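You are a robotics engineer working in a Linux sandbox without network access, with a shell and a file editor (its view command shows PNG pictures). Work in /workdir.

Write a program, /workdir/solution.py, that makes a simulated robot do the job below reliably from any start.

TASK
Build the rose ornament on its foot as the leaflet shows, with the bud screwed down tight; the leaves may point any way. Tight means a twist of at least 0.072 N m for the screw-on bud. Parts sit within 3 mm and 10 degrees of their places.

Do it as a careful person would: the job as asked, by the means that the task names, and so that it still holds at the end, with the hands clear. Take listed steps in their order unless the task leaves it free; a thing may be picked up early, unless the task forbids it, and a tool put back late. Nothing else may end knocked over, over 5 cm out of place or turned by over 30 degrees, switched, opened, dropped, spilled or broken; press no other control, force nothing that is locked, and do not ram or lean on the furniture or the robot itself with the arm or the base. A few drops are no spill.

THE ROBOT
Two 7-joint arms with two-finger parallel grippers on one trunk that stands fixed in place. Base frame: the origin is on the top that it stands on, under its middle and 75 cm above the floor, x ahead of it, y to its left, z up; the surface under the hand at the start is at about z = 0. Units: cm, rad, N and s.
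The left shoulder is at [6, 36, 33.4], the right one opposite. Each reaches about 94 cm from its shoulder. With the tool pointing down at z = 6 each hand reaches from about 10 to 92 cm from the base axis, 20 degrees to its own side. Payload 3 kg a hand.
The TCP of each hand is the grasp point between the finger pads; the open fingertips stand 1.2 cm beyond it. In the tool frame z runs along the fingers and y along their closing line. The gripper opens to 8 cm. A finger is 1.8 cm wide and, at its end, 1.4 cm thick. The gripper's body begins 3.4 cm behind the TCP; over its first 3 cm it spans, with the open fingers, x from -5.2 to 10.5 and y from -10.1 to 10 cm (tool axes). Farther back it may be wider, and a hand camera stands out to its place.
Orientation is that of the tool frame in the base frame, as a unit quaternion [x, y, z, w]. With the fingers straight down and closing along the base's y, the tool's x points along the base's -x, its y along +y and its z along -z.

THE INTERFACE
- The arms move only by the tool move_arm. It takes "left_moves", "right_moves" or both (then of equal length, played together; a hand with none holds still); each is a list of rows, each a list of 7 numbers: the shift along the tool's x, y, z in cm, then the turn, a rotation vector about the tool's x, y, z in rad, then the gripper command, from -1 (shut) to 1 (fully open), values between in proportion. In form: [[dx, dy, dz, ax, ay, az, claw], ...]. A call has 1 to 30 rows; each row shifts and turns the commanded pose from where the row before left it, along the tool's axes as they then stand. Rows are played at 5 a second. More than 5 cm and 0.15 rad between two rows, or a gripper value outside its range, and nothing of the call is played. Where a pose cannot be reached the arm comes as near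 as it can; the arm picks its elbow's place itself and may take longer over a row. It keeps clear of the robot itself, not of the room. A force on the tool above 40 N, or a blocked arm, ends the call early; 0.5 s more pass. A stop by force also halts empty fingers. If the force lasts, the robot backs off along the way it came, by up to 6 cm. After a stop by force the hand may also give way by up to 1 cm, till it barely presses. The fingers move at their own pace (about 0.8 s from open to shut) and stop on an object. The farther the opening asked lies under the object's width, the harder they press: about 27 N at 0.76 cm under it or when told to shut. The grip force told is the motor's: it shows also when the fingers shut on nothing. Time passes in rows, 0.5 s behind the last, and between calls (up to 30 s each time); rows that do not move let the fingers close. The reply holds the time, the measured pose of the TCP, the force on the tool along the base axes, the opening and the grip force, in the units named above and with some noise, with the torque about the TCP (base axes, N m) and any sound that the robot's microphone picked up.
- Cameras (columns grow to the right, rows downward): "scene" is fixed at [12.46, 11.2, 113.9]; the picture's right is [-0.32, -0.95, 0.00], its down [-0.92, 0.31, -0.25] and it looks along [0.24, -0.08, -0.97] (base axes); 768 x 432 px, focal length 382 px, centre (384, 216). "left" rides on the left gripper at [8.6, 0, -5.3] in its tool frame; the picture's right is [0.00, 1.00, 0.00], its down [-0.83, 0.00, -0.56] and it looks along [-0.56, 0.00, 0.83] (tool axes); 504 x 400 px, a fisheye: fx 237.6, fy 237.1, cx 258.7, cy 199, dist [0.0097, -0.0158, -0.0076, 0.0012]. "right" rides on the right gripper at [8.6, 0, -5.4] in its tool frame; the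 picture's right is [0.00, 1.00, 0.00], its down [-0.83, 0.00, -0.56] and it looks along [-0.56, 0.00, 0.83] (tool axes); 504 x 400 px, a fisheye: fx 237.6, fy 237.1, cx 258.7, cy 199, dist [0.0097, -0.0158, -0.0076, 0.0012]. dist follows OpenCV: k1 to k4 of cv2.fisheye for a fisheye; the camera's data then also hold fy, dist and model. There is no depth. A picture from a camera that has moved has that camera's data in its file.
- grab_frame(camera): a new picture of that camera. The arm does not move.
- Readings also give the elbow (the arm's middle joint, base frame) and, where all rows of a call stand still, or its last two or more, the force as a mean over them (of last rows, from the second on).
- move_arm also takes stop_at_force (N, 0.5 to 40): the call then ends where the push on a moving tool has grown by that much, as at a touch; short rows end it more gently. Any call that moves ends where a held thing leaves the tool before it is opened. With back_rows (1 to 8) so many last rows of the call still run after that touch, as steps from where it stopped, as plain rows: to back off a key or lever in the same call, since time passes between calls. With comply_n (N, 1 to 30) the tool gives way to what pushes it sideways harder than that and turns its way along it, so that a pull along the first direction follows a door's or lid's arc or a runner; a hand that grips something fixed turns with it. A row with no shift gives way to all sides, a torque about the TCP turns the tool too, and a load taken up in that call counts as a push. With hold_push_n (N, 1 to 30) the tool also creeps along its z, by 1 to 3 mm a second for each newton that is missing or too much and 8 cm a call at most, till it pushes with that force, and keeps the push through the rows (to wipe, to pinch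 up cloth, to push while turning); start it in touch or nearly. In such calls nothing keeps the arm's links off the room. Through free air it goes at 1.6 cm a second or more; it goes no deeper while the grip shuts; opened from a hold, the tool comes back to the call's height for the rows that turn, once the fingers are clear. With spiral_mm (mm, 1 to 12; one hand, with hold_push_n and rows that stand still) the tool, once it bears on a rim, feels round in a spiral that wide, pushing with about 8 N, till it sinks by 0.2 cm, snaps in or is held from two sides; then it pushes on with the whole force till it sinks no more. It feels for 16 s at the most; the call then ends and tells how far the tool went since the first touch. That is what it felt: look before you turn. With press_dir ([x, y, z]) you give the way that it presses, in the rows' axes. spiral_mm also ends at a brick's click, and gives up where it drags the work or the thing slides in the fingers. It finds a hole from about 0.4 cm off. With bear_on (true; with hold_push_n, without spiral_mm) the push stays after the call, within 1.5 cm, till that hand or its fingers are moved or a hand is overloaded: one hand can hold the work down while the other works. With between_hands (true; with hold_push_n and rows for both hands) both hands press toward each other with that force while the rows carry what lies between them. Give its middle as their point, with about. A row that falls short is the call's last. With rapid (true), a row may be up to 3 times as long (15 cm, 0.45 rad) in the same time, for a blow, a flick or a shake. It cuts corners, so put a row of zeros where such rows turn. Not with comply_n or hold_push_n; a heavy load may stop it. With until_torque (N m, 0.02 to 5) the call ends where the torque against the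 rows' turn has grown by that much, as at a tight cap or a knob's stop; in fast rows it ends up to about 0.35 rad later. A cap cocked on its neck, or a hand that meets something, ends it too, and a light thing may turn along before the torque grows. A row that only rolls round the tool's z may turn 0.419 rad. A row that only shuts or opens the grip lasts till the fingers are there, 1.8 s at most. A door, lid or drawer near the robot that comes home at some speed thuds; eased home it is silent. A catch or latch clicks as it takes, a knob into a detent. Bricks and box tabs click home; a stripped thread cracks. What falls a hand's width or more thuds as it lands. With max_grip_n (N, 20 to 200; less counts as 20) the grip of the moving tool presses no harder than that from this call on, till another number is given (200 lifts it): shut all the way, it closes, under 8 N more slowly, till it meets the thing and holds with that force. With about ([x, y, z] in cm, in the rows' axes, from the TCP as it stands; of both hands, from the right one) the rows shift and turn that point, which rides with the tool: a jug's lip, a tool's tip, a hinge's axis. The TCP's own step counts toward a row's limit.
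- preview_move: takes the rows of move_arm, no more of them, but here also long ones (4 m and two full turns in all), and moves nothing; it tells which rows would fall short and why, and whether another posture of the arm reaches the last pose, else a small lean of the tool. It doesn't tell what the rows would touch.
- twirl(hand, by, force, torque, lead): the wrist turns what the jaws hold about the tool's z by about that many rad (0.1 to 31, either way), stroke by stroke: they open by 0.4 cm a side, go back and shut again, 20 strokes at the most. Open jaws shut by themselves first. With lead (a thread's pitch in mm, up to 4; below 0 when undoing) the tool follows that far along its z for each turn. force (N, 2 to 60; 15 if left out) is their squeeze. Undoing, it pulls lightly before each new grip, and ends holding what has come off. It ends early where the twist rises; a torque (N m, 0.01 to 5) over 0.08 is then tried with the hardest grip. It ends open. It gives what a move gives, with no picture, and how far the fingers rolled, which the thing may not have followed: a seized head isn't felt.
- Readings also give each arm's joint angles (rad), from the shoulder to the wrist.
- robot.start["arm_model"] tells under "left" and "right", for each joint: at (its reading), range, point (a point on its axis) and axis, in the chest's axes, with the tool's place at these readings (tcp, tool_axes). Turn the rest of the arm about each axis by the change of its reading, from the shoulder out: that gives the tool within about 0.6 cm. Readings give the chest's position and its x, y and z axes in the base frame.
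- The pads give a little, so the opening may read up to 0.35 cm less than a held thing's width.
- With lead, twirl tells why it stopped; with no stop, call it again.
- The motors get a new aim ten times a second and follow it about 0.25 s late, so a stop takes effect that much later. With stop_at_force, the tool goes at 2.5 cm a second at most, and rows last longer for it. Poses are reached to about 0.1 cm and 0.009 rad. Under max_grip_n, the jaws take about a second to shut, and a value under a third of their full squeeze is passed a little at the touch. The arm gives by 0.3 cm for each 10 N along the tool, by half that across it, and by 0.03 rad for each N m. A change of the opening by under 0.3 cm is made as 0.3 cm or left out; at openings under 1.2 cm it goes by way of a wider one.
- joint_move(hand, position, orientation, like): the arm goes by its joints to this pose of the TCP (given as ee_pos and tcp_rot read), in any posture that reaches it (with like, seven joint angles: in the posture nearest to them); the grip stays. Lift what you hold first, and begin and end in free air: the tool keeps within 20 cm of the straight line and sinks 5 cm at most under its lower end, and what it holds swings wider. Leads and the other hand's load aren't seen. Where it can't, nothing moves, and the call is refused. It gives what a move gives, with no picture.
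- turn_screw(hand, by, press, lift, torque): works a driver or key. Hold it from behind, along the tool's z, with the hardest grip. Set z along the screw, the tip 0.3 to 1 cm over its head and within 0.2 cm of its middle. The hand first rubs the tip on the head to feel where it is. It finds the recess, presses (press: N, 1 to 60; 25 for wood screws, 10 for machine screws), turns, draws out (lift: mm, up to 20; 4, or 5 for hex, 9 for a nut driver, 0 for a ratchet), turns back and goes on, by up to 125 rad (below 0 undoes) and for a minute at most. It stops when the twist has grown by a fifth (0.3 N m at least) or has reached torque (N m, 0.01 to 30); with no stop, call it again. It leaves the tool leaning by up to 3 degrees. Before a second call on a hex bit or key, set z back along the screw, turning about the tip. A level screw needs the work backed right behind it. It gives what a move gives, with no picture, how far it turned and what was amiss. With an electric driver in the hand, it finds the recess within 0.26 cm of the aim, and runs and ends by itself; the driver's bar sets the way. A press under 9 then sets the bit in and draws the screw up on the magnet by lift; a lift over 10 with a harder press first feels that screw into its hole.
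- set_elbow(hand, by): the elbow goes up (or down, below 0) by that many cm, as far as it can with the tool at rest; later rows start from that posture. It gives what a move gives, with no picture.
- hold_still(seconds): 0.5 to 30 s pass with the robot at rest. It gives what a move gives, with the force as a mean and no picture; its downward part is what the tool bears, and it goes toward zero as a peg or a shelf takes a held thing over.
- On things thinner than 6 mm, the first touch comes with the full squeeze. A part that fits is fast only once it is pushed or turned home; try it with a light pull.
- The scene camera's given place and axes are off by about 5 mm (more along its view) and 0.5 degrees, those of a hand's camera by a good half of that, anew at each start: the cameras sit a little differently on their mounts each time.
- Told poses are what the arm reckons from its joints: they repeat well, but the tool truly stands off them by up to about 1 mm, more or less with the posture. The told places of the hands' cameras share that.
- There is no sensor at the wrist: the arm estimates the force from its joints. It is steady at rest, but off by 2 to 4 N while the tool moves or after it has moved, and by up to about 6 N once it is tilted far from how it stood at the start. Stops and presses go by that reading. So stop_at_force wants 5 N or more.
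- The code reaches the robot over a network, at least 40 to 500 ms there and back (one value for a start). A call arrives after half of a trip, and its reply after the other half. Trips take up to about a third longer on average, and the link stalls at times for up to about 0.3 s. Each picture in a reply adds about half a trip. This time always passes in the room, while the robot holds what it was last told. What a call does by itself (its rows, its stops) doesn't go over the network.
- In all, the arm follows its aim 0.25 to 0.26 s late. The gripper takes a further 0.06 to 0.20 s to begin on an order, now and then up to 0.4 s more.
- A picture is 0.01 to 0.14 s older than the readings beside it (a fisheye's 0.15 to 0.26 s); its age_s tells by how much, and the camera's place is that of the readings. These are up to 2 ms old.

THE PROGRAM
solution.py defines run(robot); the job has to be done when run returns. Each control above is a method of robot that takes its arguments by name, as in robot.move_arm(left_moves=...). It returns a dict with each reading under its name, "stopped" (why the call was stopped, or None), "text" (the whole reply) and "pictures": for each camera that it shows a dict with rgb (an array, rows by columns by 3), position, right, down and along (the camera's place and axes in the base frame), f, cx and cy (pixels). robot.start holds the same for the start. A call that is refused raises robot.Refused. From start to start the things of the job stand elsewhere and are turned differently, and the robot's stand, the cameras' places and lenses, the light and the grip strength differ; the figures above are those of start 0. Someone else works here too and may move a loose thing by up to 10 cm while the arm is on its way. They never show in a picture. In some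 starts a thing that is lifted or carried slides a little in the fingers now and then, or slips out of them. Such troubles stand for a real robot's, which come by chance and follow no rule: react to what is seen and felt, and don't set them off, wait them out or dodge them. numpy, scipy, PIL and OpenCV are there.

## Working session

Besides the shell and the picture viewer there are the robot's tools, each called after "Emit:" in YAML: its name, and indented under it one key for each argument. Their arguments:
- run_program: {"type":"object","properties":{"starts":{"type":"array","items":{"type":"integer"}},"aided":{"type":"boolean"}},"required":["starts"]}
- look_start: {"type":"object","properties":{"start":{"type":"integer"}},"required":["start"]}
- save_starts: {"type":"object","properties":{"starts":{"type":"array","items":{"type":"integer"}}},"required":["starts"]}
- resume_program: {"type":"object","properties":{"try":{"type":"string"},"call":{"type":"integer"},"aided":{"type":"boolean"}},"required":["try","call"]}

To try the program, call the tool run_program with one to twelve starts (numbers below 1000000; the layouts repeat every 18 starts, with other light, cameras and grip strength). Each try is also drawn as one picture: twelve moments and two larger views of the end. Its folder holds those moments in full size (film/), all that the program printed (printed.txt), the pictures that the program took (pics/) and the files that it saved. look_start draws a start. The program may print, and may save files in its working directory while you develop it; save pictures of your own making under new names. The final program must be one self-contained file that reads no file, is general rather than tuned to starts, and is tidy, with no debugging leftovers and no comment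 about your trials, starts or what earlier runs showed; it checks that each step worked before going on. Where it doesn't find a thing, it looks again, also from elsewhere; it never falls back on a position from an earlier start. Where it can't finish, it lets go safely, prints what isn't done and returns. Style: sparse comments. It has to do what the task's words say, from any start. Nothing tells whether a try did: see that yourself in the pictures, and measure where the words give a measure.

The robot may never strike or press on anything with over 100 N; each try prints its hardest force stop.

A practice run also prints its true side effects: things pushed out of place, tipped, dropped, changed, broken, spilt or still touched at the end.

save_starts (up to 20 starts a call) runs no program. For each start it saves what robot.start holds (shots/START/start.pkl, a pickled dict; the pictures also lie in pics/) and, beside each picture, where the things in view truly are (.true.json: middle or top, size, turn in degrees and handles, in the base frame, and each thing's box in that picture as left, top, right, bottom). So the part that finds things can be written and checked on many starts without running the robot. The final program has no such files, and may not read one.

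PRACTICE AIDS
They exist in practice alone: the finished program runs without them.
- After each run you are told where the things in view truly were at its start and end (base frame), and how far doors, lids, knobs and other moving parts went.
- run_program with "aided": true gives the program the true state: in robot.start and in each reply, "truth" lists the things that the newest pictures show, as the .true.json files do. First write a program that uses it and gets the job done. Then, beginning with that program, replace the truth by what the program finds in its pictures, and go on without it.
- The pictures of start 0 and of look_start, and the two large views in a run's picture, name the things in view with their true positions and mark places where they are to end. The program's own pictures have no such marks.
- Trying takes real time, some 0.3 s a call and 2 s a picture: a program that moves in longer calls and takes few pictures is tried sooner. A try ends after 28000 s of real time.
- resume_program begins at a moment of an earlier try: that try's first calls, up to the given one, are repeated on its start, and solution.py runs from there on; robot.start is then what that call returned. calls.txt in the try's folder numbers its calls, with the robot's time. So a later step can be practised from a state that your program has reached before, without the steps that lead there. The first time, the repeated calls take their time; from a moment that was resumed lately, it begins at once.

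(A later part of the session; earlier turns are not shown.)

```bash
                 [[-5.3, -2.3, -8.5], [-2, 2.3, -4.4]], [[7.2, -1.9, -8.2], [10.7, 1.9, -4.6]],
                 [[2, -1, -10], [8, 1, -6.3]], [[-6, -9, -15], [6, 9, -11]], [[-5, -5, -24], [5, 5, -15]]])

# The tool's pose in the part's axes, the opening before, the reading when shut, and how much speaks against it.
Grasp = namedtuple("Grasp", "kind tool opening width cost")


def hand_gap(tools, opening, points):
    """The least gap between the hand at each of the poses and the points."""
    tools = np.asarray(tools, np.float32)
    flat, gaps = tools.reshape(-1, 4, 4), []
    boxes = np.concatenate([finger_boxes(opening)[::2], HAND]).astype(np.float32)
    for tool in flat:
        local = (points - tool[:3, 3]) @ tool[:3, :3]
        local[:, 1] = np.abs(local[:, 1])
        local = local[((local > (-9, -1, -27)) & (local < (14, 13.5, 4))).all(1)].T
        outside = np.maximum(boxes[:, 0, :, None] - local, local - boxes[:, 1, :, None])
        gaps.append(outside.max(1).min(initial=3.0))
    return np.reshape(gaps, tools.shape[:-2])


def hand_bottom(tools, opening):
    boxes = np.concatenate([finger_boxes(opening), HAND])
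    up = tools[..., None, 2, :3]
    return tools[..., 2, 3] + np.minimum(boxes[:, 0] * up, boxes[:, 1] * up).sum(-1).min(-1)


def round_grasps(ways, turns, opening, width):
    """Grasps across a round body; each way is a height, the tool's tilt from the body's axis, and a cost."""
    return [Grasp((height, tilt), pose(rot(turn * DEG * Z) @ DOWN @ rot(tilt * DEG * Y), height * Z), opening, width, cost)
            for height, tilt, cost in ways for turn in turns]


def petal_pinches(name, lean, phase):
    (radius, height), _ = wall(WALLS[name], 0.88)
    z = np.array([-math.sin(lean * DEG), 0, -math.cos(lean * DEG)])
    grasps = []
    for side, (swing, back, cost) in itertools.product((1, -1), ((0, 0.7, 0), (18, 0.85, 1), (-18, 0.85, 1))):
        tool = pose(frame(z, side * X) @ rot(swing * DEG * Y), (radius, 0, height) - back * z)
        grasps += [Grasp((side, swing), pose(rot((phase + k * FIFTH) * Z)) @ tool, 1.7, 0.45, cost) for k in range(5)]
    return grasps


def blade_pinches():
    """Grasps from the edge on one of the collar's leaves, for a collar that lies on its side."""
    grasps = []
    for edge, side, turn in itertools.product((1, -1), (1, -1), (0, math.pi)):
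        tool = pose(frame(edge * Y, side * np.array([-0.06, 0, 1])), (4.4, -0.3 * edge, 1.76))
        grasps.append(Grasp((edge, side), pose(rot(turn * Z)) @ tool, 2.2, 0.25, 1))
    return grasps


ROUND = range(0, 360, 20)
GRASPS = {
    "long sleeve": round_grasps([(3.1, 0, 0.3), (3.0, 25, 0.2), (2.9, 50, 0), (2.6, 70, 0), (2.4, 90, 0),
                                 (3.0, -25, 0.4), (2.6, -50, 0.4)], ROUND, 3.8, 2.2),
    "leaf collar": round_grasps([(1.5, 0, 0.1), (1.6, 25, 0.1), (1.7, 50, 0.2), (1.6, -25, 0.3)], (0, 180), 4.0, 2.45)
    + round_grasps([(1.55, 0, 0.4), (1.65, 25, 0.4)], (-20, 20, 160, 200), 5.0, 2.45) + blade_pinches(),
    "short sleeve": round_grasps([(2.0, 0, 0.1), (1.9, 25, 0.1), (1.9, 50, 0.1), (1.5, 70, 0), (1.3, 90, 0),
                                  (1.9, -25, 0.3), (1.5, -50, 0.4)], ROUND, 3.8, 2.2),
    "sepal star": round_grasps([(2.3, 0, 0)], range(0, 360, 36), 4.2, 2.9),
    "large cup": petal_pinches("large cup", 31, 0),
    "medium cup": petal_pinches("medium cup", 22, FIFTH / 2),
    "small cup": petal_pinches("small cup", 12, 0),
    "bud": round_grasps([(4.6, 0, 0), (4.6, 25, 0), (4.2, 50, 0), (4.2, 60, 0.1), (4.5, 70, 0), (5.0, 80, 0.3),
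                         (4.6, -25, 0), (4.6, -45, 0.5)], ROUND, 5.0, 3.05),
}


def same_poses(name, T):
    """The poses that a part can't be told from, with a lying round part's x pointing up."""
    poses = [T]
    if "sleeve" in name:
        poses.append(T @ pose(rot(math.pi * X), 2 * SHAPES[name].middle))
    if SHAPES[name].fold == 0 and abs(T[2, 2]) < 0.7:
        poses = [pose(frame(U[:3, 2], np.cross(U[:3, 2], Z)), U[:3, 3]) for U in poses]
    return poses
E
cat > src/j_table.py <<'E'


# Where the left camera surveys from and what it looks at; the right one mirrors that.
LOOKOUTS = np.array([[[40, 8, 40], [36, 16, 0]], [[28, 14, 42], [32, 24, 0]], [[42, 40, 40], [36, 32, 0]],
                     [[32, 56, 44], [32, 48, 0]]], float)


class Table:
    """What is known of the table, and the ways of looking at it."""

    def __init__(self, rig):
        self.rig = rig
        self.foot, self.built, self.loose, self.refuted = None, {}, {}, []
        self.clutter = lattice((14, 80), (-78, 78), (22, 23), 2).reshape(-1, 3)
        self.surveys = 0
        self.refresh()

    def ornament(self):
        if self.foot is None:
            return []
        parts = [(SHAPES[name], self.foot @ offset) for name, offset in self.built.items()]
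        return [(SHAPES["foot"], self.foot), (SHAPES["stem"], self.foot)] + parts

    def bodies(self, without=None):
        return self.ornament() + [(SHAPES[name], ways[0][1]) for name, ways in self.loose.items() if name != without]

    def points(self, without=None):
        return np.concatenate([np.zeros((0, 3))] + [apply(T, shape.cloud) for shape, T in self.bodies(without)])

    def refresh(self):
        self.rig.obstacles = cKDTree(np.concatenate([self.clutter, self.points()]))

    def on_axis(self, z):
        return self.foot[:3, 3] * [1, 1, 0] + z * Z

    def top(self):
        return max(apply(T, shape.points)[:, 2].max() for shape, T in self.ornament())

    def survey(self):
        """Looks over the whole table with both hands, from a little elsewhere each time."""
        rig, views = self.rig, []
        wander = 6 * heading(2.4 * self.surveys) * (self.surveys > 0)
        for hand in HANDS:
            rig.use(hand)
            rig.jaws(hand, 8)
            own = []
            for eye, target in (LOOKOUTS + wander) * [1, rig.arms[hand].side, 1]:
                q, found = rig.arms[hand].postures([rig.aim(hand, target, eye, X)])
                if found[0] and rig.clearance(hand, q)[0] > 0:
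                    rig.travel(hand, q[0])
                    own.append(rig.look(hand))
            if self.surveys == 0:
                own.append(rig.view(hand, rig.robot.start))
                rig.mount[hand] = mount_from_pads(own[:1] + [self._as_if_from(own[0], view) for view in own[1:]])
                for view in own:
                    view.T = view.told @ rig.mount[hand]
            views += own
        self.surveys += 1
        survey = Survey(views)
        before = self.foot
        self.find_foot(survey)
        wanted = [name for name in SEAT if name not in self.built]
        self.loose = survey.find(wanted, self.ornament(), self.refuted)
        clutter = survey.clutter(self.points()[::3])
        bases = np.array([arm.shoulder[:2] for arm in rig.arms.values()])
        self.clutter = clutter[np.linalg.norm(clutter[:, None, :2] - bases, axis=-1).min(1) > 11]
        self.refresh()
        if before is None or gap(before, self.foot)[0] > 0.4:
            self.measure_foot()

    def fit_ornament(self, T, views, reaches, spread=SLIDING, hiding=()):
        riders = [(SHAPES[name], offset) for name, offset in self.built.items() if name != "leaf collar"]
        if "leaf collar" in self.built:
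            hiding = [*hiding, (SHAPES["leaf collar"], T @ self.built["leaf collar"])]
        return fit(SHAPES["foot"], T, views, reaches, spread, hiding, [(SHAPES["stem"], np.eye(4))] + riders)

    def find_foot(self, survey):
        starts = [pose(None, T[:3, 3] * [1, 1, 0]) for _, _, T in survey.guesses("foot")]
        if self.foot is not None:
            starts = [self.foot] + [pose(self.foot[:3, :3], T[:3, 3]) for T in starts]
        fits = [self.fit_ornament(T, survey.nearest_views(T[:3, 3]), (5, 3, 2)) for T in starts]
        T, score = max(fits, key=itemgetter(1), default=(None, 0))
        if score < 0.45:
            raise Trouble("the foot is not to be seen")
        self.foot = T

    def measure_foot(self):
        """The stem's place and turn, from three sides."""
        views = []
        for _ in range(3):
            views.append(self.glance(self.on_axis(15.5), (15, 19, 24), (32, 45), apart=views))
        T, score = self.fit_ornament(self.foot, views, (10, 6, 3, 2))
        if "sepal star" in self.built:
            starts = [T @ pose(rot(yaw * Z)) for yaw in np.arange(-3, 3) * FIFTH / 6]
            T, score = max((self.fit_ornament(U, views, (6, 3, 2), FLAT) for U in starts), key=itemgetter(1))
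        else:
            bare = SEAT[next(name for name in SEAT if name not in self.built)] + 1.5
            T = pose(rot(stem_yaw(views, T[:3, 3] * [1, 1, 0], max(bare, 7)) * Z), T[:3, 3])
            T, score = self.fit_ornament(T, views, (3, 2, 2))
        if score < 0.45:
            raise Trouble("the foot is not where it was seen")
        self.foot = pose(rot(math.atan2(T[1, 0], T[0, 0]) * Z), T[:3, 3] * [1, 1, 0])
        self.refresh()

    def track_foot(self, view, hiding=()):
        """Follows small shifts of the ornament. False if it is no longer there."""
        T, score = self.fit_ornament(self.foot, [view], (7, 4, 3, 2), hiding=hiding)
        shift = (T[:3, 3] - self.foot[:3, 3]) * [1, 1, 0]
        far = np.linalg.norm(shift)
        if score < 0.45 or far > 0.8:
            return False
        self.foot = shifted(self.foot, shift * np.interp(far, (0.1, 0.35), (0.3, 0.9)))
        return True

    def glance(self, target, distances, elevations, apart=(), bearing=None):
        """A close view of the target: from another side than the given views, or from near the given bearing."""
        rig = self.rig
        ways = list(itertools.product(distances, elevations, np.arange(0, 360, 20) * DEG))
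        eyes = np.array([target + d * (math.cos(e * DEG) * heading(a) + math.sin(e * DEG) * Z) for d, e, a in ways])
        far, _, side = np.array(ways).T
        cost = 0.12 * (far - far.min())
        for view in apart:
            taken = math.atan2(*(view.eye - target)[1::-1])
            cost += 3 * np.maximum(0, 1.5 - np.abs(wrap(side - taken)))
        if bearing is not None:
            cost += 3 * wrap(side - bearing) ** 2
        sight = target + unit(eyes - target)[:, None] * np.arange(7, 15)[:, None]
        cost += 4 * (rig.obstacles.query(sight, distance_upper_bound=3)[0].min(1) < 1.5)
        options = []
        for hand in HANDS:
            q, found = rig.arms[hand].postures([rig.aim(hand, target, eye) for eye in eyes])
            resting = np.abs(rig.joints(hand) - rig.rest(hand)).max() < 0.25
            total = np.where(found, cost + rig.effort(hand, q) + 0.4 * resting, np.inf)
            options += [(total[i], hand, q[i]) for i in np.argsort(total)[:4] if np.isfinite(total[i])]
        for _, hand, q in sorted(options, key=first):
            rig.use(hand)
            if rig.route(hand, q) is not None:
                rig.travel(hand, q)
                return rig.look(hand)
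        raise Trouble("there is no place to look from")

    def inspect(self, name):
        """A loose part's pose, from two close views."""
        for _ in range(2):
            if name not in self.loose:
                self.survey()
        if name not in self.loose:
            self.refuted = []
            raise Trouble("the %s is not to be seen" % name)
        T = self.loose[name][0][1]
        target, views = middle_of(name, T), []
        for end in (1, -1):
            if name == "bud" and abs(T[2, 2]) < 0.7:
                views.append(self.glance(target, (17, 22), (45, 58), bearing=math.atan2(end * T[1, 2], end * T[0, 2])))
            else:
                views.append(self.glance(target, (18, 23), (52, 68), apart=views))
        hiding = self.bodies(without=name)
        fits = [(odd, *best_rest(name, T, views, (10, 6, 3, 2, 2), hiding)) for odd, T in self.loose[name]]
        _, score, T = max(fits, key=lambda entry: entry[1] - entry[0] / 2)
        if score < 0.68:
            self.refuted.append((name, target))
            del self.loose[name]
            raise Trouble("the %s is not where it was seen" % name)
        if name == "bud":
            ends = [settle(SHAPES[name], U, views, (4, 3, 2, 2), hiding) for U in (T, T @ pose(rot(math.pi * X), 6.15 * Z))]
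            T = max(ends, key=lambda end: 3 * end[0] + smooth_end(end[1], views))[1]
        self.loose[name] = [(0, T)]
        self.refresh()
        return T
E
python - <<'E'
s=open('/workdir/src/j_table.py').read()
s=s.replace('''                own.append(rig.view(hand, rig.robot.start))
                rig.mount[hand] = mount_from_pads(own[:1] + [self._as_if_from(own[0], view) for view in own[1:]])
''','''                own.append(rig.view(hand, rig.robot.start))
                rig.mount[hand] = mount_from_pads(own)
''')
open('/workdir/src/j_table.py','w').write(s)
E
cat > src/k_job.py <<'E'


Pick = namedtuple("Pick", "hand grasp posture hover")
NEAR = 3.5


class Job:
    """Builds the rose, part by part."""

    def __init__(self, robot):
        self.rig = Rig(robot)
        self.table = Table(self.rig)
        self.way_out = dict.fromkeys(HANDS, ())
        self.held = None
        self.failed = []

    def go(self, hand, *way, **options):
        if not self.rig.line(hand, *way, **options):
            raise Trouble("the %s hand did not get there: %s" % (hand, self.rig.reading["stopped"]))

    def feel(self, hand, goal, step=0.3):
        """Goes gently toward the goal until something is in the way. Returns how much was left to go."""
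        left = gap(self.rig.tool(hand), goal)[0]
        for _ in range(4):
            self.rig.line(hand, goal, step=step, stop_at_force=6)
            before, left = left, gap(self.rig.tool(hand), goal)[0]
            if not self.rig.reading["stopped"] or left < 0.15 or before - left < 0.2:
                break
        return left

    def leave(self, hand):
        way, self.way_out[hand] = self.way_out[hand], ()
        if len(way):
            self.go(hand, *way)

    def placings(self, name, G, opening):
        """For each turn on the stem: the part's pose at height zero, and how far down the hand can take it."""
        table = self.table
        yaws = np.arange(5) * FIFTH if SHAPES[name].fold == 5 else np.arange(0, 360, 20) * DEG
        seats = np.array([table.foot @ pose(rot(yaw * Z)) for yaw in yaws])
        if name in WALLS:
            return seats, np.full(len(seats), SEAT[name] + 0.1)
        heights = np.array([19, 18, 16.8]) if name == "bud" else np.append(np.arange(18, SEAT[name] + 0.3, -0.6), SEAT[name] + 0.1)
        tools = np.array([at_height(seats, z) @ G for z in heights])
        points = table.points(without=name)[::2]
        clear = (hand_gap(tools, opening, points) > 0.25) & (hand_bottom(tools, opening) > 2)
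        count = np.logical_and.accumulate(clear, 0).sum(0)
        lowest = np.append(np.inf, heights)[count]
        good = lowest <= (heights[-1] if name == "bud" else SHOULDER - 1.2)
        return seats[good], lowest[good]

    def over(self, seats, G):
        """The tool's poses with the part just over the ornament, and a little off from there."""
        above = at_height(seats, self.table.top() + 1.5) @ G
        return above, shifted(backed(above, 4), 2.5 * Z)

    def plan_place(self, hand, name, G, placings):
        """The easiest of the placings: its cost, the posture to begin in, the part's pose and its lowest height."""
        rig, (seats, lowest) = self.rig, placings
        if not len(seats):
            return np.inf, None, None, None
        above, ready = self.over(seats, G)
        down = at_height(seats, lowest) @ G
        q, found = rig.arms[hand].postures(ready)
        passed, good = rig.follow(hand, q, [above, (above + down) / 2, down])
        cost = rig.effort(hand, q) + rig.arms[hand].strain(passed[:, -1]) + 0.05 * (lowest - SEAT[name])
        cost[~(found & good) | (rig.clearance(hand, passed[:, -1], True, True) < 0.5)] = np.inf
        if name == "leaf collar" and "bud" in self.table.loose:
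            toward = middle_of("bud", self.table.loose["bud"][0][1]) - self.table.on_axis(2)
            cost += 20 * (seats[:, :3, 0] @ unit(toward)) ** 2 / np.linalg.norm(toward)
        i = cost.argmin()
        return cost[i], q[i], seats[i], lowest[i]

    def pickings(self, name, T):
        """Every grasp of the part at T that the hand has room for, as (cost, pick), the easiest first."""
        rig, table = self.rig, self.table
        lowest = apply(T, SHAPES[name].points)[:, 2].min()
        floor = BOARD if lowest > 0.5 else 0.0
        parts, clutter = (points[np.linalg.norm(points - T[:3, 3], axis=1) < 36]
                          for points in (table.points(without=name)[::2], table.clutter))
        options = []
        for U, grasp in itertools.product(same_poses(name, T), GRASPS[name]):
            tool = U @ grasp.tool
            if tool[2, 2] > -0.5:
                continue
            back = max(0, floor + 0.3 - hand_bottom(tool, grasp.opening)) / -tool[2, 2]
            if back > (0.75 if grasp.width > 1 else 0.3):
                continue
            tool = backed(tool, back)
            near = backed(tool, NEAR)
            way = np.array([tool, backed(tool, NEAR / 2), near] + [shifted(P, z * Z) for P in (tool, near) for z in (3, 7, 12)])
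            room = min(hand_gap(way, grasp.opening, parts).min(), hand_gap(way[:3], grasp.opening, clutter).min() + 0.5)
            if room > 0.2:
                cost = grasp.cost + max(0, 1.5 - room) ** 2 + 0.5 * back + abs(tool[2, 1]) * (grasp.width > 1) * abs(T[2, 2] < 0.7)
                cost += sum(2 for F in self.failed if np.all(np.less(gap(F, tool), (1.5, 0.3))))
                options.append((cost, grasp._replace(tool=inv(T) @ tool), tool))
        if not options:
            return []
        costs, tools = np.array([option[0] for option in options]), np.array([option[2] for option in options])
        picks = []
        for hand in HANDS:
            arm, todo = rig.arms[hand], np.ones(len(tools), bool)
            for height in (15, table.top() + 8):
                near = backed(tools, NEAR)
                hover = at_height(near, np.maximum(height, near[:, 2, 3] + 2))
                q, found = arm.postures(hover)
                passed, good = rig.follow(hand, q, [(hover + near) / 2, near, tools, at_height(tools, hover[:, 2, 3])])
                total = costs + rig.effort(hand, q) + arm.strain(passed[:, 2])
                good &= found & todo & np.isfinite(total) & (rig.clearance(hand, passed[:, 2], True, True) > 0.3)
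                picks += [(total[i], Pick(hand, options[i][1], q[i], hover[i, 2, 3])) for i in np.flatnonzero(good)]
                todo &= ~good
        return sorted(picks, key=first)

    def plan_pick(self, name, T):
        """The easiest grasp with which the part can also be put on the stem."""
        nominal = {grasp.kind: grasp for grasp in GRASPS[name]}
        placings, costs, best = {}, {}, (np.inf, None)
        for cost, pick in self.pickings(name, T):
            if cost >= best[0]:
                break
            grasp = nominal[pick.grasp.kind]
            if grasp.kind not in placings:
                placings[grasp.kind] = self.placings(name, grasp.tool, grasp.opening)
            key = pick.hand, grasp.kind
            if key not in costs:
                costs[key] = self.plan_place(pick.hand, name, grasp.tool, placings[grasp.kind])[0]
            if cost + costs[key] < best[0]:
                best = cost + costs[key], pick
        return best[1]

    def take(self, name, T, pick):
        """Grips the part and lifts it. Returns the tool's pose in the part's axes."""
        rig, table, shape = self.rig, self.table, SHAPES[name]
        hand, grasp = pick.hand, pick.grasp
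        self.failed.append(T @ grasp.tool)
        rig.use(hand)
        rig.travel(hand, pick.posture)
        rig.jaws(hand, grasp.opening)
        self.way_out[hand] = [rig.tool(hand)]
        near = backed(T @ grasp.tool, NEAR)
        if self.feel(hand, near, 0.5) > 0.5:
            raise Trouble("something is in the way to the %s" % name)
        spread = (0.3, 0.3, 0.04, 0.01, 0.01, 0.1)
        U, score = fit(shape, T, [rig.look(hand)], (8, 5, 3, 2, 2), spread, table.bodies(without=name))
        if score < 0.55 or gap(T, U)[0] > 0.7:
            self.failed.pop()
            raise Trouble("the %s has been moved" % name)
        goal = U @ grasp.tool
        self.way_out[hand] = [backed(goal, NEAR), *self.way_out[hand]]
        self.go(hand, backed(goal, NEAR - 0.5))
        if self.feel(hand, goal) > 0.7:
            raise Trouble("the fingers can't get round the %s" % name)
        self.held = hand, name, rig.tool(hand), grasp.opening
        width = rig.jaws(hand, 0, max_grip_n=20)
        if abs(width - grasp.width) > 0.6:
            self.let_go()
            raise Trouble("the fingers missed the %s" % name)
        tool = rig.tool(hand)
        G = inv(U) @ tool
        del table.loose[name]
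        table.refresh()
        rig.load[hand] = apply(inv(G), shape.cloud[::1 + len(shape.cloud) // 60])
        self.go(hand, shifted(tool, 1.5 * Z), step=0.5)
        self.go(hand, at_height(tool, pick.hover), step=2)
        self.failed.pop()
        return self.in_hand(hand, name, G, rig.look(hand))

    def in_hand(self, hand, name, G, view):
        """How the part now sits in the hand."""
        shape, expected = SHAPES[name], view.tool @ inv(G)
        T, score = fit(shape, expected, [view], (5, 3, 2, 2), KNOWN)
        U, freer = fit(shape, expected, [view], (14, 9, 6, 3, 2, 2), (0.8, 0.8, 0.8, 0.3, 0.3, 0.3))
        if freer > score + 0.08:
            T, score = U, freer
        if score < 0.55:
            raise Trouble("the %s does not sit in the hand as it should" % name)
        return inv(T) @ view.tool

    def let_go(self, opening=None):
        hand, _, _, wide = self.held
        self.rig.jaws(hand, opening or wide)
        self.held = self.rig.load[hand] = None

    def put_on(self, name, pick, G):
        """Threads the held part on the stem and lets it go. Returns its pose then."""
        rig, table, hand = self.rig, self.table, pick.hand
        cost, q, seat, lowest = self.plan_place(hand, name, G, self.placings(name, G, pick.grasp.opening))
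        if not np.isfinite(cost):
            raise Trouble("the %s can't be put on as it is held" % name)
        turn = inv(table.foot) @ seat
        self.way_out[hand] = ()
        rig.travel(hand, q)
        view = rig.look(hand)
        G = self.in_hand(hand, name, G, view)
        if not table.track_foot(view, [(SHAPES[name], view.tool @ inv(G))]):
            raise Trouble("the foot has been moved")
        above, ready = self.over(table.foot @ turn, G)
        self.way_out[hand] = [above, ready]
        self.go(hand, above, step=1.5)
        seat = self.thread(hand, name, table.foot @ turn, G, lowest)
        tool = rig.tool(hand)
        out = backed(tool, 3.0 * (name in WALLS))
        self.way_out[hand] = [out, at_height(out, max(ready[2, 3], table.top() + 10))]
        self.let_go(1.4 if name in WALLS else None)
        self.leave(hand)
        return at_height(seat, SEAT[name])

    def thread(self, hand, name, seat, G, lowest):
        """Lowers the part on the stem, feeling for the hole and for the flats. Returns its pose at height zero."""
        rig = self.rig
        asides = [r * heading(a) for r, n in ((0.2, 6), (0.4, 10)) for a in np.arange(n) * 2 * math.pi / n]
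        twists = [sign * angle * DEG for angle in (7, 14, 21, 28, 35) for sign in (1, -1)]
        aside, twist, start = np.zeros(3), 0.0, STEM_TOP + 0.4
        while True:
            aim = shifted(seat, aside) @ pose(rot(twist * Z))
            self.go(hand, at_height(aim, start) @ G, step=0.5)
            self.feel(hand, at_height(aim, lowest) @ G, 0.25)
            reached = (rig.tool(hand) @ inv(G))[2, 3]
            if reached > STEM_TOP - 0.25 and asides:
                aside = asides.pop(0)
            elif name == "bud" and reached <= STEM_TOP - 0.25 or reached < max(lowest + 0.25, SHOULDER - 0.8):
                self.table.foot = shifted(self.table.foot, aside) @ pose(rot(twist * Z))
                return aim
            elif SHAPES[name].fold == 5 and twists:
                twist, start = twists.pop(0), SHOULDER + 0.4
            else:
                raise Trouble("the %s does not go on the stem" % name)
            self.go(hand, shifted(rig.tool(hand), 0.5 * Z), step=0.5)

    def seated(self, name, T, tolerance=0.25):
        """Looks whether the part sits at T on the stem, and if so counts it to the ornament."""
        table, shape, views = self.table, SHAPES[name], []
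        offset = inv(table.foot) @ T
        table.loose[name] = [(0, T)]
        table.refresh()
        for _ in range(2):
            views.append(table.glance(middle_of(name, T), (17, 21, 26), (30, 42), apart=views))
            table.track_foot(views[-1], [(shape, T)])
            T = table.foot @ offset
            yaws = (0, -20, 20, -45, 45, 90) if name == "leaf collar" else (0,)
            spread = (0.1, 0.1, 1, 0.03, 0.03, 0.4)
            fits = [fit(shape, T @ pose(rot(yaw * DEG * Z)), views, (8, 5, 3, 2, 2), spread, table.ornament()) for yaw in yaws]
            U, score = max(fits, key=itemgetter(1))
            if score > 0.6 and abs(U[2, 3] - T[2, 3]) < tolerance:
                del table.loose[name]
                table.built[name] = at_height(inv(table.foot) @ U, T[2, 3])
                table.refresh()
                return True
        del table.loose[name]
        return False

    def add(self, name):
        T = self.table.inspect(name)
        pick = self.plan_pick(name, T)
        if pick is None:
            raise Trouble("there is no way to grip the %s" % name)
        T = self.put_on(name, pick, self.take(name, T, pick))
        if not self.seated(name, at_height(T, 17.0) if name == "bud" else T, 0.4 if name == "bud" else 0.25):
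            raise Trouble("the %s is not in its place" % name)

    def screw(self):
        """Screws the bud down from above, then tightens it while pressing the foot to the table."""
        rig, table = self.rig, self.table
        grip = table.on_axis(table.built["bud"][2, 3] + 5.0)
        tools = np.array([pose(rot(yaw * DEG * Z) @ DOWN, grip) for yaw in range(0, 360, 20)])
        options = []
        for hand in HANDS:
            q, found = rig.arms[hand].postures(backed(tools, 6))
            middle = (rig.arms[hand].low[6] + rig.arms[hand].high[6]) / 2
            cost = np.where(found, rig.effort(hand, q) + 0.5 * (q[:, 6] - middle) ** 2, np.inf)
            options += [(c, hand, posture, tool) for c, posture, tool in zip(cost, q, tools)]
        cost, hand, q, tool = min(options, key=first)
        if not np.isfinite(cost):
            raise Trouble("no hand gets over the bud")
        rig.use(hand)
        rig.travel(hand, q)
        rig.jaws(hand, 5)
        if not table.track_foot(rig.look(hand)):
            raise Trouble("the foot has been moved")
        tool[:2, 3] = table.foot[:2, 3]
        self.go(hand, backed(tool, 4))
        self.way_out[hand] = [backed(tool, 8)]
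        if self.feel(hand, tool) > 0.4:
            raise Trouble("the fingers can't get round the bud")
        for _ in range(4):
            rig.reading = rig.robot.twirl(hand=hand, by=14, force=15, torque=0.06, lead=1.4)
            if rig.reading["stopped"]:
                break
        tight = self.tighten(hand, at_height(tool, SEAT["bud"] + 5.1))
        self.leave(hand)
        del table.built["bud"]
        if not self.seated("bud", pose(None, table.on_axis(SEAT["bud"]))) or not tight:
            raise Trouble("the bud is not screwed down")

    def tighten(self, hand, tool):
        rig = self.rig
        still = [[0] * 6 + [-1]]
        for _ in range(12):
            rig.jaws(hand, 4.6)
            self.go(hand, tool, step=1.0)
            if abs(rig.jaws(hand, 0, max_grip_n=45) - 3.0) > 0.5:
                break
            rig.play(hand, still * 8, hold_push_n=12)
            before = rig.reading[hand + "_moment"][2]
            stopped = not rig.play(hand, [[0, 0, 0, 0, 0, 0.05, -1]] * 30, hold_push_n=12, until_torque=0.22)
            twist = rig.robot.hold_still(seconds=0.6)[hand + "_moment"][2] - before
            if stopped and twist > 0.14:
                rig.jaws(hand, 5)
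                return True
        rig.jaws(hand, 5)
        return False

    def recover(self):
        """Puts back what is held and takes the hands out of the work."""
        rig = self.rig
        if self.held:
            hand, name, origin, wide = self.held
            if rig.opening(hand) > 0.12 and rig.load[hand] is not None:
                self.leave(hand)
                hover = at_height(origin, 18)
                if gap(at_height(rig.tool(hand), 18), hover)[0] > 1:
                    rig.travel(hand, rig.arms[hand].postures([hover])[0][0])
                self.feel(hand, origin, 0.5)
                self.way_out[hand] = [backed(rig.tool(hand), NEAR), at_height(backed(origin, NEAR), 18)]
            self.let_go()
        for hand in HANDS:
            self.leave(hand)

    def attempt(self, step, *arguments):
        for _ in range(6):
            try:
                return step(*arguments)
            except Trouble as trouble:
                print("Trouble:", trouble)
                self.recover()
                self.table.survey()
        raise Trouble("too many tries")

    def run(self):
        rig, table = self.rig, self.table
        for hand in HANDS:
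            self.go(hand, at_height(rig.tool(hand), 42))
        table.survey()
        for name in SEAT:
            self.attempt(self.add, name)
        self.attempt(self.screw)
        for hand in HANDS:
            rig.use(hand)
        print("The rose is built and its bud is tight.")


def run(robot):
    Job(robot).run()
E
cat > x_dev.py <<'E'


# ---- development harness (not part of the solution) ----
import sys, time, pickle, traceback
np.set_printoptions(precision=2, suppress=True, linewidth=220)
TRUE = {'ornament foot':'foot','long stem sleeve':'long sleeve','leaf collar':'leaf collar','short stem sleeve':'short sleeve','sepal star':'sepal star','large petal cup':'large cup','medium petal cup':'medium cup','small petal cup':'small cup','screw-on bud':'bud'}
DEV = dict(views=[], truth={}, fits=[], clock=0)
_run = run
def _callers(n=2, skip=2):
    f = sys._getframe(skip); out = []
    while f and len(out) < n:
        if not f.f_code.co_name.startswith(('<', '_')): out.append(f.f_code.co_name)
        f = f.f_back
    return '<'.join(out)
def _name(shape): return next(n for n, s in SHAPES.items() if s is shape)
def _err(name, T):
    t = DEV['truth'].get(name)
    if t is None: return ''
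    sh = SHAPES[name]; c = middle_of(name, T)
    if name == 'foot': c = T[:3, 3] + 8.7 * Z
    c0 = np.array(t['centre'], float)
    if sh.fold == 5:
        R = rot(t['yaw'] * DEG * Z); p = apply(T, sh.points) @ R; c = R @ ((p.min(0) + p.max(0)) / 2) if t['tilt'] < 3 else c
    s = 'err %s tilt %.0f/%s' % (c - c0, math.degrees(angle_between(T[:3, 2], Z)), t['tilt'])
    if sh.fold == 5 or name == 'foot': s += ' dyaw %.0f' % wrap(math.degrees(math.atan2(T[1, 0], T[0, 0])) - t['yaw'] - 18, 72)
    return s
def _wrap_fit(fn, score_first):
    def g(shape, T, views, *a, **k):
        r = fn(shape, T, views, *a, **k)
        U, sc = r[::-1] if score_first else r
        who = _callers(3)
        if not who.startswith('judged') and 'find<' not in who and not who.endswith('find'):
            name = _name(shape)
            ids = [next((i for i, v in enumerate(DEV['views']) if v['view'] is w), -1) for w in views]
            DEV['fits'].append((who, name, U, ids, sc))
            d = gap(T, U)
            print('   fit#%d %s %s v%s %.2f moved %.2f/%.1f %s' % (len(DEV['fits']) - 1, who.rsplit('<', 1)[0], name, ids, sc, d[0], math.degrees(d[1]), _err(name, U)))
        return r
    return g
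fit = _wrap_fit(fit, False); settle = _wrap_fit(settle, True)
class Spy:
    def __init__(s, robot): s._r = robot; s.start = robot.start; s.Refused = robot.Refused; s.n = 0
    def __getattr__(s, k):
        f = getattr(s._r, k)
        def g(**a):
            s.n += 1
            try: r = f(**a)
            except s.Refused as e:
                print('  REFUSED', k, _callers(4), e); raise
            DEV['clock'] = r.get('clock', 0); DEV['calls'] = s.n
            if k == 'grab_frame' or r.get('truth'):
                for t in r.get('truth') or []:
                    if t['name'] in TRUE: DEV['truth'][TRUE[t['name']]] = t
            h = a.get('hand') or ('left' if 'left_moves' in a else 'right')
            extra = [l for l in r['text'].split('\n') if l.startswith(('sound', 'heard', 'fingers')) or 'sound' in l or 'thud' in l]
            if r.get('stopped') or extra or _callers(1) in ('tighten',) or (k == 'move_arm' and 'max_grip_n' in a) or 'until_torque' in a:
                print('  call %d %s %s %s F%s M%s w%s %s %s' % (s.n, k, _callers(4), np.array(r.get(h + '_ee_pos', 0)), r.get(h + '_wrist_force'), r.get(h + '_moment'), r.get(h + '_grip_width'), (r.get('stopped') or '')[:110], extra))
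            return r
        return g
_look = Rig.look
def look(self, hand):
    v = _look(self, hand); DEV['views'].append(dict(view=v, hand=hand, who=_callers(3), truth=dict(DEV['truth']))); return v
Rig.look = look
def _trace(cls, name, show=lambda r: ''):
    f = getattr(cls, name)
    def g(self, *a, **k):
        print('%s %s  t=%.0f call %s cpu %.0f' % (name, [x for x in a if isinstance(x, str)], DEV['clock'], DEV.get('calls'), time.process_time()))
        r = f(self, *a, **k)
        if show(r): print('  ->', show(r))
        return r
    g.__name__ = '_' + name; g.__code__ = g.__code__.replace(co_name='_g')
    setattr(cls, name, g)
_trace(Job, 'add'); _trace(Job, 'screw'); _trace(Job, 'recover'); _trace(Table, 'survey')
_trace(Job, 'plan_pick', lambda p: p and '%s kind %s hover %.0f q %s' % (p.hand, p.grasp.kind, p.hover, p.posture))
_trace(Job, 'thread', lambda p: 'bottom z')
def run(robot):
    sys.stdout = open('log.txt', 'w', buffering=1)
    try:
        _run(Spy(robot))
    except Exception:
        traceback.print_exc(file=sys.stdout)
    print('END t=%.0f cpu %.0f' % (DEV['clock'], time.process_time()), {n: (t['centre'], t['yaw'], t['tilt'], t['foot_top_z'][0]) for n, t in DEV['truth'].items()})
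    V = [dict(d, view={k: x for k, x in d['view'].__dict__.items() if k not in ('smooth', '_masks')}) for d in DEV['views']]
    pickle.dump((V, DEV['fits']), open('dev.pkl', 'wb'))
E
./mk.sh; cat lib.py x_dev.py > solution.py; python -c "import solution"; wc -l lib.py; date
```

```text
1564 lib.py
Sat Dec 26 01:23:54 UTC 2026
```

```bash
cd /workdir; wc -l src/*; cat mk.sh
```

```text
   95 src/a_geo.py
  101 src/b_kin.py
  126 src/c_cam.py
  173 src/d_rig.py
  155 src/e_shape.py
  161 src/f_fit.py
   30 src/g_parts.py
  119 src/h_survey.py
   82 src/i_grasp.py
  169 src/j_table.py
  353 src/k_job.py
 1564 total
cat src/[a-z]_*.py > lib.py
```

Emit:
run_program:
  starts: [0]
  aided: true

```text
start 0: the program ran to its end; ended at 970 s after 622 calls; force stops 0; side effects: none; picture: runs/018_start0/film.png
truly, at the start (base frame, cm): ornament foot middle [21.7, -1.9, 8.7], turned 71.0 degrees; long stem sleeve middle [20.0, 24.7, 2.9], turned -90.0 degrees; leaf collar middle [35.8, -14.5, 1.9], turned 8.0 degrees; short stem sleeve middle [31.1, -22.7, 2.2], turned -177.0 degrees; sepal star middle [22.1, 13.6, 1.7], turned -12.0 degrees; large petal cup middle [35.8, 38.7, 3.2], turned -127.0 degrees; medium petal cup middle [35.7, -36.6, 3.1], turned -112.0 degrees; small petal cup middle [33.4, 17.1, 2.9], turned -123.0 degrees; screw-on bud middle [21.5, -15.1, 2.5], turned 1.0 degrees; glue nozzle middle [48.0, -34.5, 16.9], turned to 120.0 degrees (shut 0.0, open 120.0); glue bottle collar middle [48.0, -34.5, 15.0], turned -128.0 degrees; bird house ornament middle [50.9, -60.7, 13.8], turned -144.0 degrees; glue bottle middle [48.0, -34.5, 7.8], turned -128.0 degrees; oval sign middle [50.0, -59.5, 9.1], turned -144.0 degrees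; orange middle [64.7, -52.6, 10.6], turned -41.0 degrees; orange middle [67.4, -59.1, 16.4], turned -90.0 degrees
truly, at the end (base frame, cm): ornament foot middle [21.7, -1.9, 8.7], turned 71.0 degrees; long stem sleeve middle [21.6, -2.0, 4.8], turned -125.0 degrees; leaf collar middle [21.6, -1.9, 7.8], turned -3.0 degrees; short stem sleeve middle [21.6, -1.9, 9.8], turned 127.0 degrees; sepal star middle [22.0, -2.0, 11.9], turned 74.0 degrees; large petal cup middle [21.4, -1.8, 14.9], turned 73.0 degrees; medium petal cup middle [21.8, -1.9, 16.1], turned 72.0 degrees; small petal cup middle [21.7, -2.0, 17.1], turned 144.0 degrees; screw-on bud middle [21.5, -15.1, 2.5], turned 1.0 degrees; bird house ornament middle [50.9, -60.7, 13.8], turned -144.0 degrees; rose bouquet middle [42.7, -81.1, 14.5], turned -90.0 degrees; oval sign middle [50.0, -59.5, 9.1], turned -144.0 degrees; glue nozzle middle [48.0, -34.5, 16.9], turned to 120.0 degrees (shut 0.0, open 120.0); glue bottle collar middle [48.0, -34.5, 15.0], turned -128.0 degrees; orange middle [67.4, -59.1, 16.4], turned -90.0 degrees; thirty second key middle [20.7, -55.9, 9.9], slid to -0.0 (shut 0.0, open 0.2)
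truly, parts that move: glue nozzle turns from 0 (shut) to 120 (open) degrees: 120 at the start, 120 to 120 on the way, 120 at the end; thirty second key slides from 0 (shut) to 2 (open) mm: -0 at the start, -0 to -0 on the way, -0 at the end; sixty second key slides from 0 (shut) to 2 (open) mm: -0 at the start, -0 to -0 on the way, -0 at the end
```

```bash
cd /workdir; cut -c1-200 runs/018_start0/log.txt | head -80
```

```text
survey []  t=2 call 2 cpu 0
   fit#0 fit_ornament<find_foot foot v[5, 4, 0, 1] 0.72 moved 0.44/0.0 err [-0.06 -0.06  0.  ] tilt 0/0 dyaw -17
   fit#1 fit_ornament<measure_foot foot v[8, 9, 10] 0.75 moved 0.14/0.0 err [-0.04  0.09  0.  ] tilt 0/0 dyaw -17
   fit#2 fit_ornament<measure_foot foot v[8, 9, 10] 0.81 moved 0.05/0.0 err [-0.04  0.04  0.  ] tilt 0/0 dyaw -0
add ['long sleeve']  t=0 call 41 cpu 8
   fit#3 best_rest<inspect long sleeve v[11, 12] 0.87 moved 0.21/14.0 err [ 0.08 -0.07  0.12] tilt 0/0
plan_pick ['long sleeve']  t=0 call 51 cpu 9
  -> left kind (2.9, 50) hover 15 q [ 0.59 -0.07 -0.    2.74  0.08  1.34  0.04]
   fit#4 take<add long sleeve v[13] 0.83 moved 0.01/0.0 err [ 0.07 -0.06  0.12] tilt 0/0
  call 61 move_arm play<jaws<take<add [20.13 24.67  3.9 ] F[3.8, -2.1, -3.2] M[0.35, 0.16, -0.05] w2.23  []
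   fit#5 in_hand<take long sleeve v[14] 0.68 moved 0.04/0.2 err [-0.01 -0.05  0.09] tilt 0/0
   fit#6 in_hand<take long sleeve v[14] 0.85 moved 0.04/1.6 err [ 0.01 -0.04  0.06] tilt 2/0
   fit#7 in_hand<put_on long sleeve v[15] 0.68 moved 0.03/0.2 err [-0.02 -0.01  0.1 ] tilt 0/2
   fit#8 in_hand<put_on long sleeve v[15] 0.88 moved 0.10/1.7 err [-0.04  0.03  0.16] tilt 2/2
   fit#9 fit_ornament<track_foot foot v[15] 0.83 moved 0.30/0.0 err [-0.34  0.04 -0.  ] tilt 0/0 dyaw -0
thread ['left', 'long sleeve']  t=105 call 70 cpu 10
  -> bottom z
   fit#10 fit_ornament<track_foot foot v[16] 0.86 moved 0.26/0.0 err [0.07 0.12 0.  ] tilt 0/0 dyaw -0
   fit#11 seated<add long sleeve v[16] 0.79 moved 0.02/1.1 err [-0.01  0.08 -0.04] tilt 0/0
add ['leaf collar']  t=0 call 80 cpu 10
   fit#12 best_rest<inspect leaf collar v[17, 18] 0.87 moved 0.20/0.1 err [-0.11  0.06 -0.01] tilt 0/0
   fit#13 best_rest<inspect leaf collar v[17, 18] 0.44 moved 0.40/3.9 err [-0.11  0.38  1.38] tilt 159/0
plan_pick ['leaf collar']  t=0 call 86 cpu 11
  -> left kind (1.5, 0) hover 15 q [ 1.04  0.36 -0.    2.09  0.    0.69  1.16]
   fit#14 take<add leaf collar v[19] 0.85 moved 0.09/0.2 err [-0.06 -0.03 -0.01] tilt 0/0
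  call 94 move_arm play<jaws<take<add [ 35.67 -14.52   2.46] F[-0.8, -1.2, 0.3] M[0.23, -0.06, 0.3] w2.45  []
   fit#15 in_hand<take leaf collar v[20] 0.89 moved 0.05/0.2 err [-0.08  0.04  0.05] tilt 0/0
   fit#16 in_hand<take leaf collar v[20] 0.88 moved 0.08/0.4 err [-0.12  0.04  0.08] tilt 0/0
   fit#17 in_hand<put_on leaf collar v[21] 0.91 moved 0.03/0.2 err [ 0.01 -0.04  0.02] tilt 0/0
   fit#18 in_hand<put_on leaf collar v[21] 0.89 moved 0.08/0.6 err [-0.03 -0.04  0.05] tilt 0/0
   fit#19 fit_ornament<track_foot foot v[21] 0.82 moved 0.24/0.0 err [-0.05 -0.14 -0.  ] tilt 0/0 dyaw -0
thread ['left', 'leaf collar']  t=163 call 103 cpu 13
  call 105 move_arm play<line<feel<thread [21.52 -1.93 17.23] F[0.3, -0.2, 0.2] M[0.14, -0.14, 0.18] w2.45 stopped in row 10 (left hand): the force on the tool changed by as much as was asked; the com
  call 106 move_arm play<line<feel<thread [21.54 -1.91 17.2 ] F[0.5, 0.0, -1.9] M[0.17, -0.03, 0.05] w2.45 stopped in row 3 (left hand): the force on the tool changed by as much as was asked; the comm
Trouble: the leaf collar does not go on the stem
recover []  t=168 call 106 cpu 13
survey []  t=182 call 112 cpu 13
   fit#20 fit_ornament<find_foot foot v[26, 27, 22, 23] 0.72 moved 0.11/0.0 err [ 0.07 -0.02  0.  ] tilt 0/0 dyaw -0
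   fit#21 fit_ornament<find_foot foot v[26, 27, 22, 23] 0.72 moved 0.11/0.0 err [ 0.07 -0.02  0.  ] tilt 0/0 dyaw -0
   fit#22 fit_ornament<find_foot foot v[27, 28, 26, 29] 0.21 moved 0.10/0.0 err [-19.9  -28.48   0.  ] tilt 0/0 dyaw -0
add ['leaf collar']  t=0 call 142 cpu 20
   fit#23 best_rest<inspect leaf collar v[30, 31] 0.87 moved 0.19/0.8 err [-0.01 -0.01  0.13] tilt 1/0
   fit#24 best_rest<inspect leaf collar v[30, 31] 0.55 moved 0.57/31.4 err [-0.04 -0.13  0.73] tilt 153/0
   fit#25 best_rest<inspect leaf collar v[30, 31] 0.24 moved 1.08/30.7 err [ 0.05 -0.03 -0.04] tilt 82/0
plan_pick ['leaf collar']  t=0 call 150 cpu 21
  -> right kind (1.5, 0) hover 15 q [ 0.62 -0.17 -0.    2.84  0.02  0.47  0.47]
   fit#26 take<add leaf collar v[32] 0.78 moved 0.05/0.2 err [ 0.03 -0.    0.12] tilt 1/0
  call 158 move_arm play<jaws<take<add [ 35.83 -14.47   2.55] F[-0.4, 1.3, 0.8] M[-0.25, -0.25, 0.17] w2.45  []
   fit#27 in_hand<take leaf collar v[33] 0.77 moved 0.07/0.4 err [0.03 0.05 0.07] tilt 1/0
   fit#28 in_hand<take leaf collar v[33] 0.86 moved 0.10/0.9 err [0.06 0.06 0.04] tilt 0/0
   fit#29 in_hand<put_on leaf collar v[34] 0.87 moved 0.06/0.0 err [ 0.04 -0.02  0.11] tilt 0/0
   fit#30 in_hand<put_on leaf collar v[34] 0.85 moved 0.08/0.1 err [ 0.01 -0.02  0.13] tilt 0/0
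   fit#31 fit_ornament<track_foot foot v[34] 0.89 moved 0.09/0.0 err [ 0.15 -0.02  0.  ] tilt 0/0 dyaw -0
thread ['right', 'leaf collar']  t=266 call 166 cpu 23
  -> bottom z
   fit#32 fit_ornament<track_foot foot v[35] 0.87 moved 0.25/0.0 err [-0.06 -0.22  0.  ] tilt 0/0 dyaw -0
   fit#33 seated<add leaf collar v[35] 0.89 moved 0.07/0.7 err [-0.03 -0.24  0.05] tilt 0/0
   fit#34 seated<add leaf collar v[35] 0.89 moved 0.07/19.1 err [-0.03 -0.25  0.05] tilt 0/0
   fit#35 seated<add leaf collar v[35] 0.89 moved 0.07/20.3 err [-0.03 -0.24  0.06] tilt 0/0
   fit#36 seated<add leaf collar v[35] 0.13 moved 0.02/1.6 err [-0.02 -0.24 -0.01] tilt 0/0
   fit#37 seated<add leaf collar v[35] 0.20 moved 0.02/1.3 err [-0.03 -0.24 -0.01] tilt 0/0
   fit#38 seated<add leaf collar v[35] 0.19 moved 0.07/2.0 err [-0.02 -0.25  0.06] tilt 0/0
add ['short sleeve']  t=0 call 174 cpu 23
   fit#39 best_rest<inspect short sleeve v[36, 37] 0.88 moved 0.14/2.5 err [-0.14 -0.01 -0.07] tilt 0/0
plan_pick ['short sleeve']  t=0 call 184 cpu 24
  -> right kind (1.9, 50) hover 15 q [ 0.55  0.17 -0.    2.41 -0.07  1.43 -0.05]
   fit#40 take<add short sleeve v[38] 0.00 moved 0.00/0.0 err [ 6.56  2.89 -0.07] tilt 0/0
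Trouble: the short sleeve has been moved
recover []  t=0 call 192 cpu 25
survey []  t=319 call 193 cpu 25
   fit#41 fit_ornament<find_foot foot v[43, 42, 40, 39] 0.74 moved 0.12/0.0 err [ 0.05 -0.05  0.  ] tilt 0/0 dyaw -0
   fit#42 fit_ornament<find_foot foot v[43, 42, 40, 39] 0.74 moved 0.07/0.0 err [ 0.05 -0.05  0.  ] tilt 0/0 dyaw -0
   fit#43 fit_ornament<find_foot foot v[43, 44, 42, 39] 0.27 moved 0.46/0.0 err [-20.25 -28.49   0.  ] tilt 0/0 dyaw -0
   fit#44 fit_ornament<find_foot foot v[43, 40, 42, 39] 0.17 moved 0.41/0.0 err [-23.16   2.31   0.  ] tilt 0/0 dyaw -0
add ['short sleeve']  t=0 call 221 cpu 32
   fit#45 best_rest<inspect short sleeve v[45, 46] 0.73 moved 0.15/3.5 err [ 0.07  0.02 -0.07] tilt 0/0
   fit#46 best_rest<inspect short sleeve v[45, 46] 0.65 moved 0.22/12.1 err [-0.1   0.07 -0.02] tilt 81/0
   fit#47 best_rest<inspect short sleeve v[45, 46] 0.64 moved 0.76/32.2 err [-0.11  0.08 -0.06] tilt 81/0
   fit#48 best_rest<inspect short sleeve v[45, 46] 0.37 moved 0.23/16.6 err [-0.13 -0.12 -0.16] tilt 90/0
   fit#49 best_rest<inspect short sleeve v[45, 46] 0.33 moved 0.81/29.0 err [-0.03  0.04 -1.06] tilt 90/0
```

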